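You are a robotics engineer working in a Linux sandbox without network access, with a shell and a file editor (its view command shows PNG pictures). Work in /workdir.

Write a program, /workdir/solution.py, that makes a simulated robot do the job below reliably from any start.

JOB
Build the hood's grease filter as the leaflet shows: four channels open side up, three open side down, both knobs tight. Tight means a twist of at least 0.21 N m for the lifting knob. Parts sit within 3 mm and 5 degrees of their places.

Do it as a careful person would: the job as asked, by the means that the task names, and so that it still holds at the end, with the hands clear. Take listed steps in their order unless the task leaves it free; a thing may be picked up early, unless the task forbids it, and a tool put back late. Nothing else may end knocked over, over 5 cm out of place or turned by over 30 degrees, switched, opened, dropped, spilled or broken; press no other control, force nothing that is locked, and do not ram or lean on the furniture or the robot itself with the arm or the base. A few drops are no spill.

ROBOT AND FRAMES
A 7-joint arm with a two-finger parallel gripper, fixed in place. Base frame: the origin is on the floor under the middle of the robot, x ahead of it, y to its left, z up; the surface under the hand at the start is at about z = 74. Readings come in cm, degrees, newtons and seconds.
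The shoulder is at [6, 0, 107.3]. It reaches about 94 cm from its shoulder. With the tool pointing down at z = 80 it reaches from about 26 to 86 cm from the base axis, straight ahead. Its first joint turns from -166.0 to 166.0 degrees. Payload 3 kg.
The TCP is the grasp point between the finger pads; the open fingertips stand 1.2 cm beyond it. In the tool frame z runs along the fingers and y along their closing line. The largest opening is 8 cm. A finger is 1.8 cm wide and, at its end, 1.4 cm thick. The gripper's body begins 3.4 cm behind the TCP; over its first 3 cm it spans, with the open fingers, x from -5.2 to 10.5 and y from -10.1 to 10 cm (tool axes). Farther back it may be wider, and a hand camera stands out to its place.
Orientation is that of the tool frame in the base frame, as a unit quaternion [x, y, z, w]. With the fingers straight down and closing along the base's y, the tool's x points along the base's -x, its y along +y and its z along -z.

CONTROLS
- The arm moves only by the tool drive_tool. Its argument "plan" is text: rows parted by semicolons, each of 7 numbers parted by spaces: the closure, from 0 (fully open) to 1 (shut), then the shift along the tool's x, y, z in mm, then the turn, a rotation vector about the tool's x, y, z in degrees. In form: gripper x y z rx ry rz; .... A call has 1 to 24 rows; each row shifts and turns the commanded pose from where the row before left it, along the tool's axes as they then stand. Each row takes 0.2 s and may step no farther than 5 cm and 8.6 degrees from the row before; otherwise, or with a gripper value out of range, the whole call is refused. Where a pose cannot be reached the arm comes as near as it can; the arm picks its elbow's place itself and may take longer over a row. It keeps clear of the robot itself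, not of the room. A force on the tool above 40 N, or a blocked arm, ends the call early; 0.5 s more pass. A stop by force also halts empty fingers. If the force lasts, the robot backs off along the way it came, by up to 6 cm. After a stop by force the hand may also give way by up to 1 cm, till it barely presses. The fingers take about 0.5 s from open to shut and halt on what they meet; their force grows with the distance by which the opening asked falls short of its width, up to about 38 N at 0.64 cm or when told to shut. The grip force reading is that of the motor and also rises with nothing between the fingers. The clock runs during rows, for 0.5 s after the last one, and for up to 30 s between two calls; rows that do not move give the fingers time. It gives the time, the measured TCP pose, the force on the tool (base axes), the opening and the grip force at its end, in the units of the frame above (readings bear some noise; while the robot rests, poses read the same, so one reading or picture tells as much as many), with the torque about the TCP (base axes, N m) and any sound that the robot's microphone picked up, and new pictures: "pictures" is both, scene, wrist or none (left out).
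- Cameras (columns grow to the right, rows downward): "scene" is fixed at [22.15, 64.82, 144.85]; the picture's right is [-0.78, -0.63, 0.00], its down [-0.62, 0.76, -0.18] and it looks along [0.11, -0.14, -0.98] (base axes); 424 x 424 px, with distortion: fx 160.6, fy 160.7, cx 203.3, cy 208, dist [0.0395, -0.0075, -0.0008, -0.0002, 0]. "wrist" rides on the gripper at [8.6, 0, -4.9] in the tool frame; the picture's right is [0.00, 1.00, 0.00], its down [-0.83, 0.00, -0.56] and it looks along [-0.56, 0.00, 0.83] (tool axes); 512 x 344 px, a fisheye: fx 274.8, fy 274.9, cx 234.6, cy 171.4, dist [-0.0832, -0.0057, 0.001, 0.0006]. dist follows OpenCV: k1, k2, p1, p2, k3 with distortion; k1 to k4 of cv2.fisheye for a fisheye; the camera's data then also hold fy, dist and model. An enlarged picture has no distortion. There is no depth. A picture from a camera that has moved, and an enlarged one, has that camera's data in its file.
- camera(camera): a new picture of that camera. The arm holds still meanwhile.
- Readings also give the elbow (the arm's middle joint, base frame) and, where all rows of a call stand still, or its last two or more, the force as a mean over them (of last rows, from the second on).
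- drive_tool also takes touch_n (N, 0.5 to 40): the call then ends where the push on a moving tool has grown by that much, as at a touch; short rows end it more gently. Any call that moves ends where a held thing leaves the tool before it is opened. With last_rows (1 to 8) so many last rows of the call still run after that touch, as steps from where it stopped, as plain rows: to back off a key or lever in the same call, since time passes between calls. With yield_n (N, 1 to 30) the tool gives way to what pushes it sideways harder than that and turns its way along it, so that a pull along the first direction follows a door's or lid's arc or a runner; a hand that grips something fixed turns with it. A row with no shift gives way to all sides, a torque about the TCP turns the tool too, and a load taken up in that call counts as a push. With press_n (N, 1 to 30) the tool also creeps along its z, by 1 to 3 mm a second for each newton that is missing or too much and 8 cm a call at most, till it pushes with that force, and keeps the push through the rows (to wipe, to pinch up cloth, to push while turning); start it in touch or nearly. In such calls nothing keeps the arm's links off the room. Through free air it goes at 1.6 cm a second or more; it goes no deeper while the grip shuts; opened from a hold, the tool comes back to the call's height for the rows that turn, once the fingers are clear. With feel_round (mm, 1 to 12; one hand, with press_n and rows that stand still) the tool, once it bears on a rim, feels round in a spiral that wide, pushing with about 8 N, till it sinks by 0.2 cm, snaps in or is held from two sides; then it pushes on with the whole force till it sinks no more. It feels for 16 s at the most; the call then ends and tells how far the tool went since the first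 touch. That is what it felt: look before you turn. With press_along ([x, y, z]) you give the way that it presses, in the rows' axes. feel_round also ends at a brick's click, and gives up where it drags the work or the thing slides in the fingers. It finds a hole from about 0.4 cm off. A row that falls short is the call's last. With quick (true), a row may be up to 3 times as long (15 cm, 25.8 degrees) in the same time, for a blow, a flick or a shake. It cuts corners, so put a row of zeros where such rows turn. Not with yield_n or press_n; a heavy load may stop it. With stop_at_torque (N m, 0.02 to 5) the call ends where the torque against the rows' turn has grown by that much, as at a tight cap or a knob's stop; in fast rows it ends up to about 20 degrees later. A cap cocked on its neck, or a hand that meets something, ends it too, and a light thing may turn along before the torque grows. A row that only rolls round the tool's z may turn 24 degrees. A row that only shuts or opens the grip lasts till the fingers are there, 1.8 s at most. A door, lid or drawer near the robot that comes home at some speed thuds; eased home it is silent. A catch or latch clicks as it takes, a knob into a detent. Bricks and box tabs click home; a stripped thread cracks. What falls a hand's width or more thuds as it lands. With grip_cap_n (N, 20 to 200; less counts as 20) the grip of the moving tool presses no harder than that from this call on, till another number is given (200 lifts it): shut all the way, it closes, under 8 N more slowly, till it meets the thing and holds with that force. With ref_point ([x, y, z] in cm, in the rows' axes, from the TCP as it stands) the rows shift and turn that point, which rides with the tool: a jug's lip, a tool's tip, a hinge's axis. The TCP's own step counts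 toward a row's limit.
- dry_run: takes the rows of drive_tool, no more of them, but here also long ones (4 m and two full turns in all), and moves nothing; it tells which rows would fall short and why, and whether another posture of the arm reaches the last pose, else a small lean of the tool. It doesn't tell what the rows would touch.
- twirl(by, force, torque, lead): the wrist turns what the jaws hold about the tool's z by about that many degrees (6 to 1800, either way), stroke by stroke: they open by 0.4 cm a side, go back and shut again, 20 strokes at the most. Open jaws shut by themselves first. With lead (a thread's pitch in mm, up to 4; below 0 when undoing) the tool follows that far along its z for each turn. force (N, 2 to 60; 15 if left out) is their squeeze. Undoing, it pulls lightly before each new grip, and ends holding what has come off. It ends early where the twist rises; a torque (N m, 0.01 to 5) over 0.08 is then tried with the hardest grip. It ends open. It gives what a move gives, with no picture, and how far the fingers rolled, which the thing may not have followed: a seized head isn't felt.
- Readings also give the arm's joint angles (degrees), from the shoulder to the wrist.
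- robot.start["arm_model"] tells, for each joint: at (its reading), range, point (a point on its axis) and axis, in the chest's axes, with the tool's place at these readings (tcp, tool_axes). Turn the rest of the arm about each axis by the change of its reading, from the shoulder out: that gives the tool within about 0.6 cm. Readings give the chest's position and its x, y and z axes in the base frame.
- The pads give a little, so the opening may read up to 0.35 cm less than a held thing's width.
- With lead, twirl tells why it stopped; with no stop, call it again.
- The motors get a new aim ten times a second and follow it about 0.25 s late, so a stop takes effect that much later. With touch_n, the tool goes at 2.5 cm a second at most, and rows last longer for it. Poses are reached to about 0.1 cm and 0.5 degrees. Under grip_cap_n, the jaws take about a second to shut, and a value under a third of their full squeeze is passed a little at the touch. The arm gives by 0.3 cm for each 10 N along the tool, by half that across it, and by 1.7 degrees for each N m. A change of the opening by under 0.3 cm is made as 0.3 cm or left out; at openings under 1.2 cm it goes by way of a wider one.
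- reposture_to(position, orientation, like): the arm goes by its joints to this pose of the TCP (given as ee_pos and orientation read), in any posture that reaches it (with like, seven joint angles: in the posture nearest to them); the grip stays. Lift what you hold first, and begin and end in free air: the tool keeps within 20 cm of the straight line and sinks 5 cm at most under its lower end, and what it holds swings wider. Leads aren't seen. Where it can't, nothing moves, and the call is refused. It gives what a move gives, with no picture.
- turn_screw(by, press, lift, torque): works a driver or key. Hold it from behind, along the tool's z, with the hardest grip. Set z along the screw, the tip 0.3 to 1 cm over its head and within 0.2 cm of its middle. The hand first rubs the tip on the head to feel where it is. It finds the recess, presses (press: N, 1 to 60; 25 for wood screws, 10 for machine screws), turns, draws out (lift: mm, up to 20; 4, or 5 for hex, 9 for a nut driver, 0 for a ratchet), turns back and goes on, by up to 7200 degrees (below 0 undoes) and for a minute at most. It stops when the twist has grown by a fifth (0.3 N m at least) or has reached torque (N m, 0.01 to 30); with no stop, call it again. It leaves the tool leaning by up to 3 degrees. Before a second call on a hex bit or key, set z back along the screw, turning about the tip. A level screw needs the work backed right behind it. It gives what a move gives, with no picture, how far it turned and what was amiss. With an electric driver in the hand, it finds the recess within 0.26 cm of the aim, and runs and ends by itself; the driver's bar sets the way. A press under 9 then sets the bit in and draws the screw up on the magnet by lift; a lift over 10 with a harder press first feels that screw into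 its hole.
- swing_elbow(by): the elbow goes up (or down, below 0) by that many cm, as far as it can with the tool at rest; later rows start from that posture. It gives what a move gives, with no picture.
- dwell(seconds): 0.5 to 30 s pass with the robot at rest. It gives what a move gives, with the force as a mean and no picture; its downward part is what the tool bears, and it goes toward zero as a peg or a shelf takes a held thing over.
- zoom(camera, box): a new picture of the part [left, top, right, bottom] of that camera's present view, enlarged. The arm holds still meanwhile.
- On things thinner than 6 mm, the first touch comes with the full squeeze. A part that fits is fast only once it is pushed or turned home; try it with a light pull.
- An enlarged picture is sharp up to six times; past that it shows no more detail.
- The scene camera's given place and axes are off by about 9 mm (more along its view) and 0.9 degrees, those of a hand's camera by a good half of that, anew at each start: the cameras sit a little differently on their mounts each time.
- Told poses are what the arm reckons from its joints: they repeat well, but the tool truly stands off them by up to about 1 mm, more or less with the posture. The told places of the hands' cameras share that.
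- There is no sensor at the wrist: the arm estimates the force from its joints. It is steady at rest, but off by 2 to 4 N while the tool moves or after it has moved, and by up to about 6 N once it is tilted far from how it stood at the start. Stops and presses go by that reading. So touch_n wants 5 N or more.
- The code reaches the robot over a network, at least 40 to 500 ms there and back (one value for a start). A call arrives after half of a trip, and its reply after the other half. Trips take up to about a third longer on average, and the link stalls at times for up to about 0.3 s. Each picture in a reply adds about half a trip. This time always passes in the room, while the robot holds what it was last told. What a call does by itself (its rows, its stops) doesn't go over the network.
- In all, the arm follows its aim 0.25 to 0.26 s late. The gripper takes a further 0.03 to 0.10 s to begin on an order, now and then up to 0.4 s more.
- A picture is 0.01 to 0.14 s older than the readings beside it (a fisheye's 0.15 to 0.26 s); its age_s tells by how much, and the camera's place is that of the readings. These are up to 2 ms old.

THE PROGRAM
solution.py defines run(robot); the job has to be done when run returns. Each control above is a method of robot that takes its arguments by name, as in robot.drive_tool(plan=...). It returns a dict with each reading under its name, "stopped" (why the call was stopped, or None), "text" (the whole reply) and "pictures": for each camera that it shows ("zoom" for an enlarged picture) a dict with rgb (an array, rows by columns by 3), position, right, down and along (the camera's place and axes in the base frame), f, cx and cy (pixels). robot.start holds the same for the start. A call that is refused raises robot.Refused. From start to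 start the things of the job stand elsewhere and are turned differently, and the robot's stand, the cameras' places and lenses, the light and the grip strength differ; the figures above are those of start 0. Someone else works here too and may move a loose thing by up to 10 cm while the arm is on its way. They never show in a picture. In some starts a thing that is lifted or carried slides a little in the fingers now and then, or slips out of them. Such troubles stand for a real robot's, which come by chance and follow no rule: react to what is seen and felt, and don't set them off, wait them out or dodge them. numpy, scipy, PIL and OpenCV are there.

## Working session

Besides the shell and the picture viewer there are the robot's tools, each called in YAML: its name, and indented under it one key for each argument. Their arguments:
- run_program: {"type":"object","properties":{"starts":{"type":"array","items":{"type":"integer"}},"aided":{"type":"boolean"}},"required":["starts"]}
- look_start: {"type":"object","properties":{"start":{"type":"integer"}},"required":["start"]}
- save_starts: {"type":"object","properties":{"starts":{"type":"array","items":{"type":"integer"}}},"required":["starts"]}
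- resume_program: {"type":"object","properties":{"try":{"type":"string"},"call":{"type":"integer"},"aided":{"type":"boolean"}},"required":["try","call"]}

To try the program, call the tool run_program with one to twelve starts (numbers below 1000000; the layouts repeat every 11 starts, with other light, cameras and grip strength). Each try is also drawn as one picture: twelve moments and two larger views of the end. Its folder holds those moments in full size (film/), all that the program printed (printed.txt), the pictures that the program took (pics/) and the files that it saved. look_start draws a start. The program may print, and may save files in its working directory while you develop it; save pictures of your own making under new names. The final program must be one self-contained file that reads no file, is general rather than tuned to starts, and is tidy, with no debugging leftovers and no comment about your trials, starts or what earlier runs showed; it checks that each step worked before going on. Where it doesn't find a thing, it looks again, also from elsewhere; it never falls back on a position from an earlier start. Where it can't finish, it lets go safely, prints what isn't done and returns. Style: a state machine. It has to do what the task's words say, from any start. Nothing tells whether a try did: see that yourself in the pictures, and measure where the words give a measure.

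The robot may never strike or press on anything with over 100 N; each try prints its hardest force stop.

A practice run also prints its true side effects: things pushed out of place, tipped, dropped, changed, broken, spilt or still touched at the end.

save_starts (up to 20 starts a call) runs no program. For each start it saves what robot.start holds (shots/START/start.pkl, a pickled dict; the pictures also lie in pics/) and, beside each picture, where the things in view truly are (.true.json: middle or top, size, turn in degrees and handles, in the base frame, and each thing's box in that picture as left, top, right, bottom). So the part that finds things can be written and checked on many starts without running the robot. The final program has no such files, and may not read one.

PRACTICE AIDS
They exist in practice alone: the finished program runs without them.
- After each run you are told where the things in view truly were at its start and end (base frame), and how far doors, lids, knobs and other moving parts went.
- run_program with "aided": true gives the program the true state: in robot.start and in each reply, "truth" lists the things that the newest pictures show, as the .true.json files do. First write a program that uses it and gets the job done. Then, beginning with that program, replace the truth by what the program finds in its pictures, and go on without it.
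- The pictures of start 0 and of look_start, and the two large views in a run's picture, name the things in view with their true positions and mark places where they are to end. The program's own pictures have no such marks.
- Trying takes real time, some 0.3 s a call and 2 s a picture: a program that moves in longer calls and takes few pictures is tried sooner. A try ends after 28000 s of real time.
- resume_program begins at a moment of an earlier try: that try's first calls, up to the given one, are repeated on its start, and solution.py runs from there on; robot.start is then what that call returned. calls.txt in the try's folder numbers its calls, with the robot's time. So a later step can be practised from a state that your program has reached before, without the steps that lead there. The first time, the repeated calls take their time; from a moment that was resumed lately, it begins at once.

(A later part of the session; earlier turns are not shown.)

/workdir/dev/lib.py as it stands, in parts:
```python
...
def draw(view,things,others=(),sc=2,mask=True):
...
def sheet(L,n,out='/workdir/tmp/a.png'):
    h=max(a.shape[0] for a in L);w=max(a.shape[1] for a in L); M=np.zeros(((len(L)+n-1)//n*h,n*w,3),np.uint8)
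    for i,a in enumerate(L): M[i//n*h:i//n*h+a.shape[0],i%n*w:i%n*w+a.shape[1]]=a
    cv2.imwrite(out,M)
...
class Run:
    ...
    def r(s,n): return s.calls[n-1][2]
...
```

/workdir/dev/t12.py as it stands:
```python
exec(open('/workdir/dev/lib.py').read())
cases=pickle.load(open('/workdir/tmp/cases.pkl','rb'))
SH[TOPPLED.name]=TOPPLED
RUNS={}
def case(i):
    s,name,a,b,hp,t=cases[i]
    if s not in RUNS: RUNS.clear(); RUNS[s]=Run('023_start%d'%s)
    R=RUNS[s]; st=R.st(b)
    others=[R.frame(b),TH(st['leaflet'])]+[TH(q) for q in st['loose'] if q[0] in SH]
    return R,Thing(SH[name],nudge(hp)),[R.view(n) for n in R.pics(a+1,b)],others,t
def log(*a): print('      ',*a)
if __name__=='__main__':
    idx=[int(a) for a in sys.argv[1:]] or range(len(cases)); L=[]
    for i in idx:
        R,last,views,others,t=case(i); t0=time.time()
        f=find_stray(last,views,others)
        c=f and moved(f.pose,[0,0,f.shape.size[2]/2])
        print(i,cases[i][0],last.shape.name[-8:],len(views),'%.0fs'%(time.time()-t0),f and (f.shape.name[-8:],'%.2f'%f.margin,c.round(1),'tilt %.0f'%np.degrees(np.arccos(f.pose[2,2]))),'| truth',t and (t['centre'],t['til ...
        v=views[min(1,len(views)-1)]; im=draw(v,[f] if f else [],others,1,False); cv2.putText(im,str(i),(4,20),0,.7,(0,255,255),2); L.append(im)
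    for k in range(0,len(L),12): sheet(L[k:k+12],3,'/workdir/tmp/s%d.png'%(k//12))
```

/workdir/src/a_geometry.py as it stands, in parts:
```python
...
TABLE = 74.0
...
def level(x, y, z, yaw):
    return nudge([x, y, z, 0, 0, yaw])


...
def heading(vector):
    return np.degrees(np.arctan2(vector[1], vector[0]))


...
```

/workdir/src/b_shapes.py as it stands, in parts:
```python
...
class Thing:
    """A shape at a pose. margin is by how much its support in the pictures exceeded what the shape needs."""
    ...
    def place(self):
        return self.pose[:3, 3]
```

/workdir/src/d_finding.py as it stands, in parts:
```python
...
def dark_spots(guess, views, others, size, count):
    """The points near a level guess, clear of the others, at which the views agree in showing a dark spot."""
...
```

```bash
cd /workdir && cat > tmp/k.py <<'EOF'
import sys
__name__='x'
exec(open('/workdir/dev/t12.py').read())
L=[]
for i in (33,46,29,42):
    R,last,views,others,t=case(i)
    guess = Thing(last.shape, level(*last.place[:2], TABLE, heading(last.pose[:, 0])))
    print(i,t and t['centre']); print(dark_spots(guess,views,[],1.44,8).round(1).tolist()); print(dark_spots(guess,views,others,1.44,8).round(1).tolist())
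    L+=[draw(v,[],others,1,False)[40:300,80:420] for v in views[:5]]
sheet(L,5)
EOF
python3 tmp/k.py
```

```text
33 [35.3, 48.6, 79.0]
[[35.4, 49.2, 78.3], [28.6, 47.8, 75.7], [33.1, 43.6, 75.2], [24.6, 52.2, 76.6], [39.6, 40.0, 80.5], [28.0, 49.8, 80.1], [29.3, 40.2, 76.6], [26.9, 53.6, 77.9]]
[[28.6, 47.8, 75.7], [33.1, 43.6, 75.2], [24.6, 52.2, 76.6], [39.6, 40.0, 80.5], [28.0, 49.8, 80.1], [29.3, 40.2, 76.6], [26.9, 53.6, 77.9], [30.0, 43.2, 81.0]]
46 [23.1, 30.3, 79.9]
[[22.8, 30.2, 79.2], [30.5, 24.6, 78.8], [22.0, 33.4, 77.9], [31.6, 34.3, 78.3], [18.0, 37.5, 78.8], [29.1, 32.1, 78.3], [26.2, 29.1, 77.9], [26.8, 38.4, 77.4]]
[[30.5, 24.6, 78.8], [22.0, 33.4, 77.9], [31.6, 34.3, 78.3], [18.0, 37.5, 78.8], [29.1, 32.1, 78.3], [26.2, 29.1, 77.9], [26.8, 38.4, 77.4], [33.9, 27.1, 78.3]]
29 None
[[31.2, 41.9, 74.8], [23.9, 37.6, 75.2], [35.3, 51.4, 77.4], [28.1, 52.4, 78.8], [32.6, 35.9, 76.1], [35.0, 38.2, 81.4], [17.9, 36.2, 77.9], [35.0, 35.8, 79.6]]
[[31.2, 41.9, 74.8], [23.9, 37.6, 75.2], [35.3, 51.4, 77.4], [28.1, 52.4, 78.8], [32.6, 35.9, 76.1], [35.0, 38.2, 81.4], [17.9, 36.2, 77.9], [35.0, 35.8, 79.6]]
42 [37.9, 8.2, 75.9]
[[44.7, 0.8, 78.3], [38.8, 0.6, 78.3], [43.4, 16.4, 78.3], [44.5, 5.6, 78.3], [38.2, 8.6, 77.0], [44.1, 13.1, 77.9], [37.9, 16.4, 78.3], [37.3, 11.0, 79.2]]
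[[44.7, 0.8, 78.3], [38.8, 0.6, 78.3], [43.4, 16.4, 78.3], [44.5, 5.6, 78.3], [38.2, 8.6, 77.0], [44.1, 13.1, 77.9], [37.9, 16.4, 78.3], [37.3, 11.0, 79.2]]
```

View /workdir/tmp/a.png

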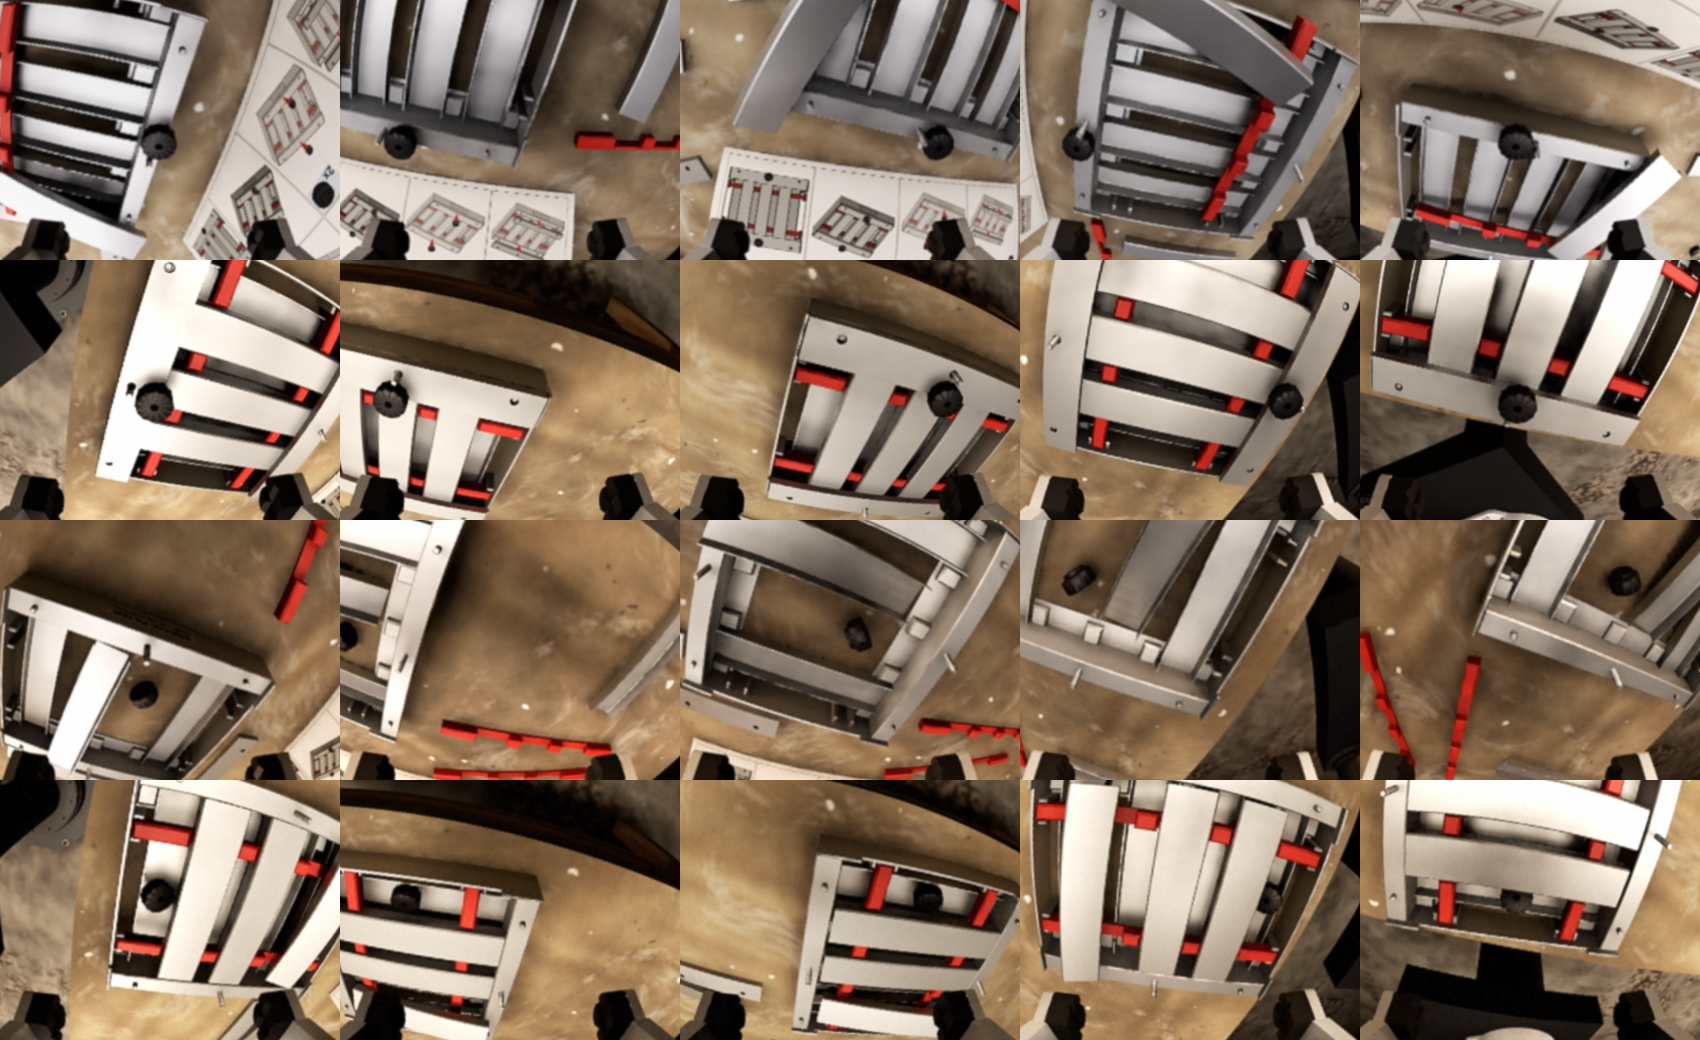

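```bash
cd /workdir && cat > tmp/k.py <<'EOF'
exec(open('/workdir/dev/lib.py').read())
for name in ('016_start22','016_start23','018_start27','018_start28','018_start31'):
    R=Run(name)
    for n,c in enumerate(R.calls,1):
        if c[2].get('stopped') and 'left the tool' in c[2]['stopped']: print(name,n,[(R.r(k)['finger_gap'],R.r(k)['grasp_force']) for k in (n-1,n,n+1)])
EOF
python3 tmp/k.py; grep -h " verify" runs/01[4-8]*/log.txt | awk '{print $(NF-1)}' | sort -n | uniq -c | tr '\n' ' '; echo; grep -h " verify" runs/01[4-8]*/log.txt | awk '{print $NF}' | sort -n | head -20 | tr '\n' ' '; echo; grep -H " verify" runs/01[4-8]*/log.txt | awk '$(NF-1)>0.28'
```

```text
016_start22 109 [(1.33, 38.2), (0.0, 29.3), (0.0, 29.5)]
016_start23 75 [(0.2, 43.5), (0.0, 33.6), (8.0, 0.1)]
016_start23 89 [(0.2, 43.0), (0.0, 32.8), (0.0, 33.4)]
018_start27 36 [(0.22, 40.1), (0.0, 27.8), (0.0, 27.7)]
018_start27 277 [(2.65, 0.0), (0.0, 30.9), (0.0, 31.0)]
018_start27 323 [(3.58, 39.5), (0.0, 27.9), (0.0, 28.4)]
018_start28 68 [(0.2, 37.2), (0.0, 28.5), (0.0, 28.2)]
018_start31 284 [(2.86, 38.9), (0.0, 30.4), (7.99, 0.0)]
      3 0.05       1 0.06       2 0.07       7 0.10       6 0.11       5 0.12       1 0.13       5 0.14       5 0.15       3 0.16       3 0.17       1 0.19       2 0.20       3 0.21       3 0.22       1 0.23       2 0.24       2 0.25       2 0.26       1 0.27       3 0.29       4 0.30       2 0.32       5 0.34       4 0.35       4 0.36       6 0.37       4 0.38       3 0.39       3 0.40       3 0.41       2 0.42       1 0.43       7 0.44       1 0.45       1 0.46       2 0.47       1 0.48       1 0.50       1 0.51       1 0.58 
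0.47 0.48 0.49 0.49 0.50 0.51 0.51 0.52 0.52 0.53 0.54 0.54 0.55 0.56 0.58 0.66 0.66 0.67 0.67 0.68 
runs/016_start22/log.txt:36 verify d[-0.04 0.03 -0.23 5.08 0.88 -0.12] 0.38 0.82
runs/016_start22/log.txt:61 verify d[0.08 -0.05 0.22 -1.82 -0.54 -0.36] 0.34 0.80
runs/016_start22/log.txt:77 verify d[0.08 -0.06 0.26 -1.87 -0.51 -0.06] 0.36 0.81
runs/016_start22/log.txt:140 verify d[-0.05 -0.05 0.16 -1.66 -0.59 0.15] 0.29 0.81
runs/016_start22/log.txt:202 verify d[-0.02 0.07 -0.17 -0.19 1.16 -0.09] 0.37 0.49
runs/016_start22/log.txt:224 verify d[-0.01 0.04 -0.18 -0.14 1.15 0.02] 0.37 0.48
runs/016_start22/log.txt:247 verify d[-0.06 0.01 -0.15 0.06 1.12 -0.38] 0.35 0.47
runs/016_start23/log.txt:120 verify d[0.00 0.11 0.35 3.44 0.25 -0.23] 0.37 0.84
runs/016_start23/log.txt:145 verify d[0.08 -0.15 0.19 -2.33 -0.53 -0.19] 0.35 0.88
runs/018_start24/log.txt:41 verify d[0.08 0.17 0.19 2.03 -0.26 0.42] 0.34 0.88
runs/018_start24/log.txt:67 verify d[0.05 0.10 0.28 -2.34 0.18 0.02] 0.30 0.85
runs/018_start24/log.txt:84 verify d[0.05 -0.14 0.20 -2.29 -0.49 -0.20] 0.34 0.82
runs/018_start24/log.txt:116 verify d[0.06 -0.03 0.31 2.99 0.01 1.85] 0.43 0.85
runs/018_start24/log.txt:191 verify d[-0.07 0.01 -0.20 0.01 1.20 -0.36] 0.41 0.51
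runs/018_start24/log.txt:207 verify d[-0.07 0.03 -0.19 0.06 1.02 0.11] 0.37 0.51
runs/018_start24/log.txt:239 verify d[-0.11 0.03 -0.20 -0.00 1.07 -0.41] 0.39 0.53
runs/018_start25/log.txt:59 verify d[0.03 -0.17 0.27 -2.89 -0.78 -0.02] 0.44 0.89
runs/018_start25/log.txt:80 verify d[0.02 -0.18 0.24 -2.66 -0.56 -0.01] 0.38 0.87
runs/018_start25/log.txt:165 verify d[-0.07 -0.15 -0.18 0.17 1.40 -0.14] 0.45 0.54
runs/018_start25/log.txt:189 verify d[-0.04 0.08 -0.18 -0.25 0.90 0.08] 0.34 0.67
runs/018_start25/log.txt:219 verify d[-0.05 -0.02 -0.19 -0.27 1.21 0.12] 0.39 0.58
runs/018_start26/log.txt:44 verify d[0.08 -0.05 0.21 2.15 -0.67 -0.36] 0.35 0.87
runs/018_start26/log.txt:65 verify d[0.07 -0.12 0.23 -1.90 -0.33 0.19] 0.30 0.85
runs/018_start26/log.txt:87 verify d[0.09 -0.06 0.21 -1.89 -0.36 -0.08] 0.29 0.87
runs/018_start26/log.txt:171 verify d[-0.12 0.06 -0.14 -0.30 1.15 -0.06] 0.36 0.50
runs/018_start26/log.txt:196 verify d[-0.03 0.07 -0.19 -0.08 1.21 -0.17] 0.39 0.52
runs/018_start26/log.txt:214 verify d[-0.13 0.01 -0.02 -0.12 2.36 -0.17] 0.44 0.78
runs/018_start27/log.txt:63 verify d[0.05 0.17 0.23 2.83 -0.35 0.19] 0.35 0.82
runs/018_start27/log.txt:83 verify d[0.06 -0.13 0.32 -2.43 -0.56 -0.13] 0.44 0.86
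runs/018_start27/log.txt:106 verify d[0.07 -0.11 0.26 -2.30 -0.76 0.04] 0.41 0.78
runs/018_start27/log.txt:132 verify d[0.08 0.14 0.22 2.71 -0.71 -0.17] 0.36 0.82
runs/018_start27/log.txt:224 verify d[-0.06 -0.22 -0.21 0.39 1.53 0.02] 0.51 0.86
runs/018_start27/log.txt:242 verify d[-0.12 -0.04 -0.01 0.01 2.34 0.02] 0.42 0.88
runs/018_start27/log.txt:268 verify d[0.06 0.23 -0.21 0.33 1.16 -0.93] 0.41 0.88
runs/018_start29/log.txt:38 verify d[-0.02 0.07 -0.20 4.58 0.53 0.09] 0.30 0.86
runs/018_start29/log.txt:60 verify d[0.07 -0.08 0.19 -1.99 -0.69 0.04] 0.32 0.87
runs/018_start29/log.txt:81 verify d[0.07 -0.08 0.22 -2.00 -0.45 -0.07] 0.32 0.85
runs/018_start29/log.txt:114 verify d[0.07 0.09 0.22 2.14 -0.34 -0.01] 0.30 0.81
runs/018_start29/log.txt:167 verify d[-0.10 -0.08 0.16 -0.50 -0.67 -0.19] 0.34 0.82
runs/018_start29/log.txt:189 verify d[-0.12 0.11 -0.05 -0.11 2.41 -0.19] 0.48 0.78
runs/018_start29/log.txt:207 verify d[-0.01 0.10 -0.22 0.08 0.91 -0.01] 0.38 0.70
runs/018_start29/log.txt:233 verify d[-0.13 0.07 -0.04 -0.08 2.45 -0.43] 0.47 0.80
runs/018_start30/log.txt:40 verify d[-0.24 0.05 0.31 3.16 0.27 -0.43] 0.40 0.84
runs/018_start30/log.txt:76 verify d[0.08 -0.11 0.21 -1.82 -0.64 -0.35] 0.37 0.84
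runs/018_start30/log.txt:99 verify d[0.05 -0.19 0.22 -2.18 -0.56 -0.43] 0.42 0.86
runs/018_start30/log.txt:198 verify d[-0.08 0.11 -0.21 -0.39 1.04 -0.06] 0.40 0.49
runs/018_start30/log.txt:220 verify d[-0.02 0.02 -0.23 -0.22 1.25 0.08] 0.44 0.55
runs/018_start30/log.txt:247 verify d[-0.05 -0.02 -0.20 0.00 0.99 0.35] 0.38 0.54
runs/018_start30/log.txt:289 verify d[-0.21 -0.14 0.12 -0.02 -0.04 -0.12] 0.29 0.74
runs/018_start31/log.txt:109 verify d[-0.30 0.12 0.30 3.07 -0.26 -0.50] 0.46 0.87
runs/018_start31/log.txt:180 verify d[-0.18 0.04 -0.02 0.12 2.41 -0.82] 0.47 0.78
runs/018_start31/log.txt:201 verify d[-0.09 0.03 -0.17 0.31 1.50 -0.47] 0.44 0.52
runs/018_start31/log.txt:220 verify d[-0.10 0.02 0.00 0.62 2.56 -0.28] 0.44 0.78
runs/018_start31/log.txt:271 verify d[-0.04 -0.14 0.18 -0.36 0.15 2.79] 0.50 0.69
runs/018_start32/log.txt:43 verify d[0.04 0.14 0.29 2.21 -0.76 -0.15] 0.44 0.82
runs/018_start32/log.txt:112 verify d[0.06 0.16 0.22 2.03 -0.67 -0.19] 0.36 0.83
runs/018_start32/log.txt:197 verify d[0.01 -0.03 -0.20 0.08 1.12 -0.42] 0.40 0.68
runs/018_start32/log.txt:215 verify d[-0.12 -0.02 -0.02 0.40 1.98 -0.31] 0.37 0.80
runs/018_start32/log.txt:248 verify d[0.08 -0.24 -0.19 0.59 0.53 -1.58] 0.58 0.78
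```

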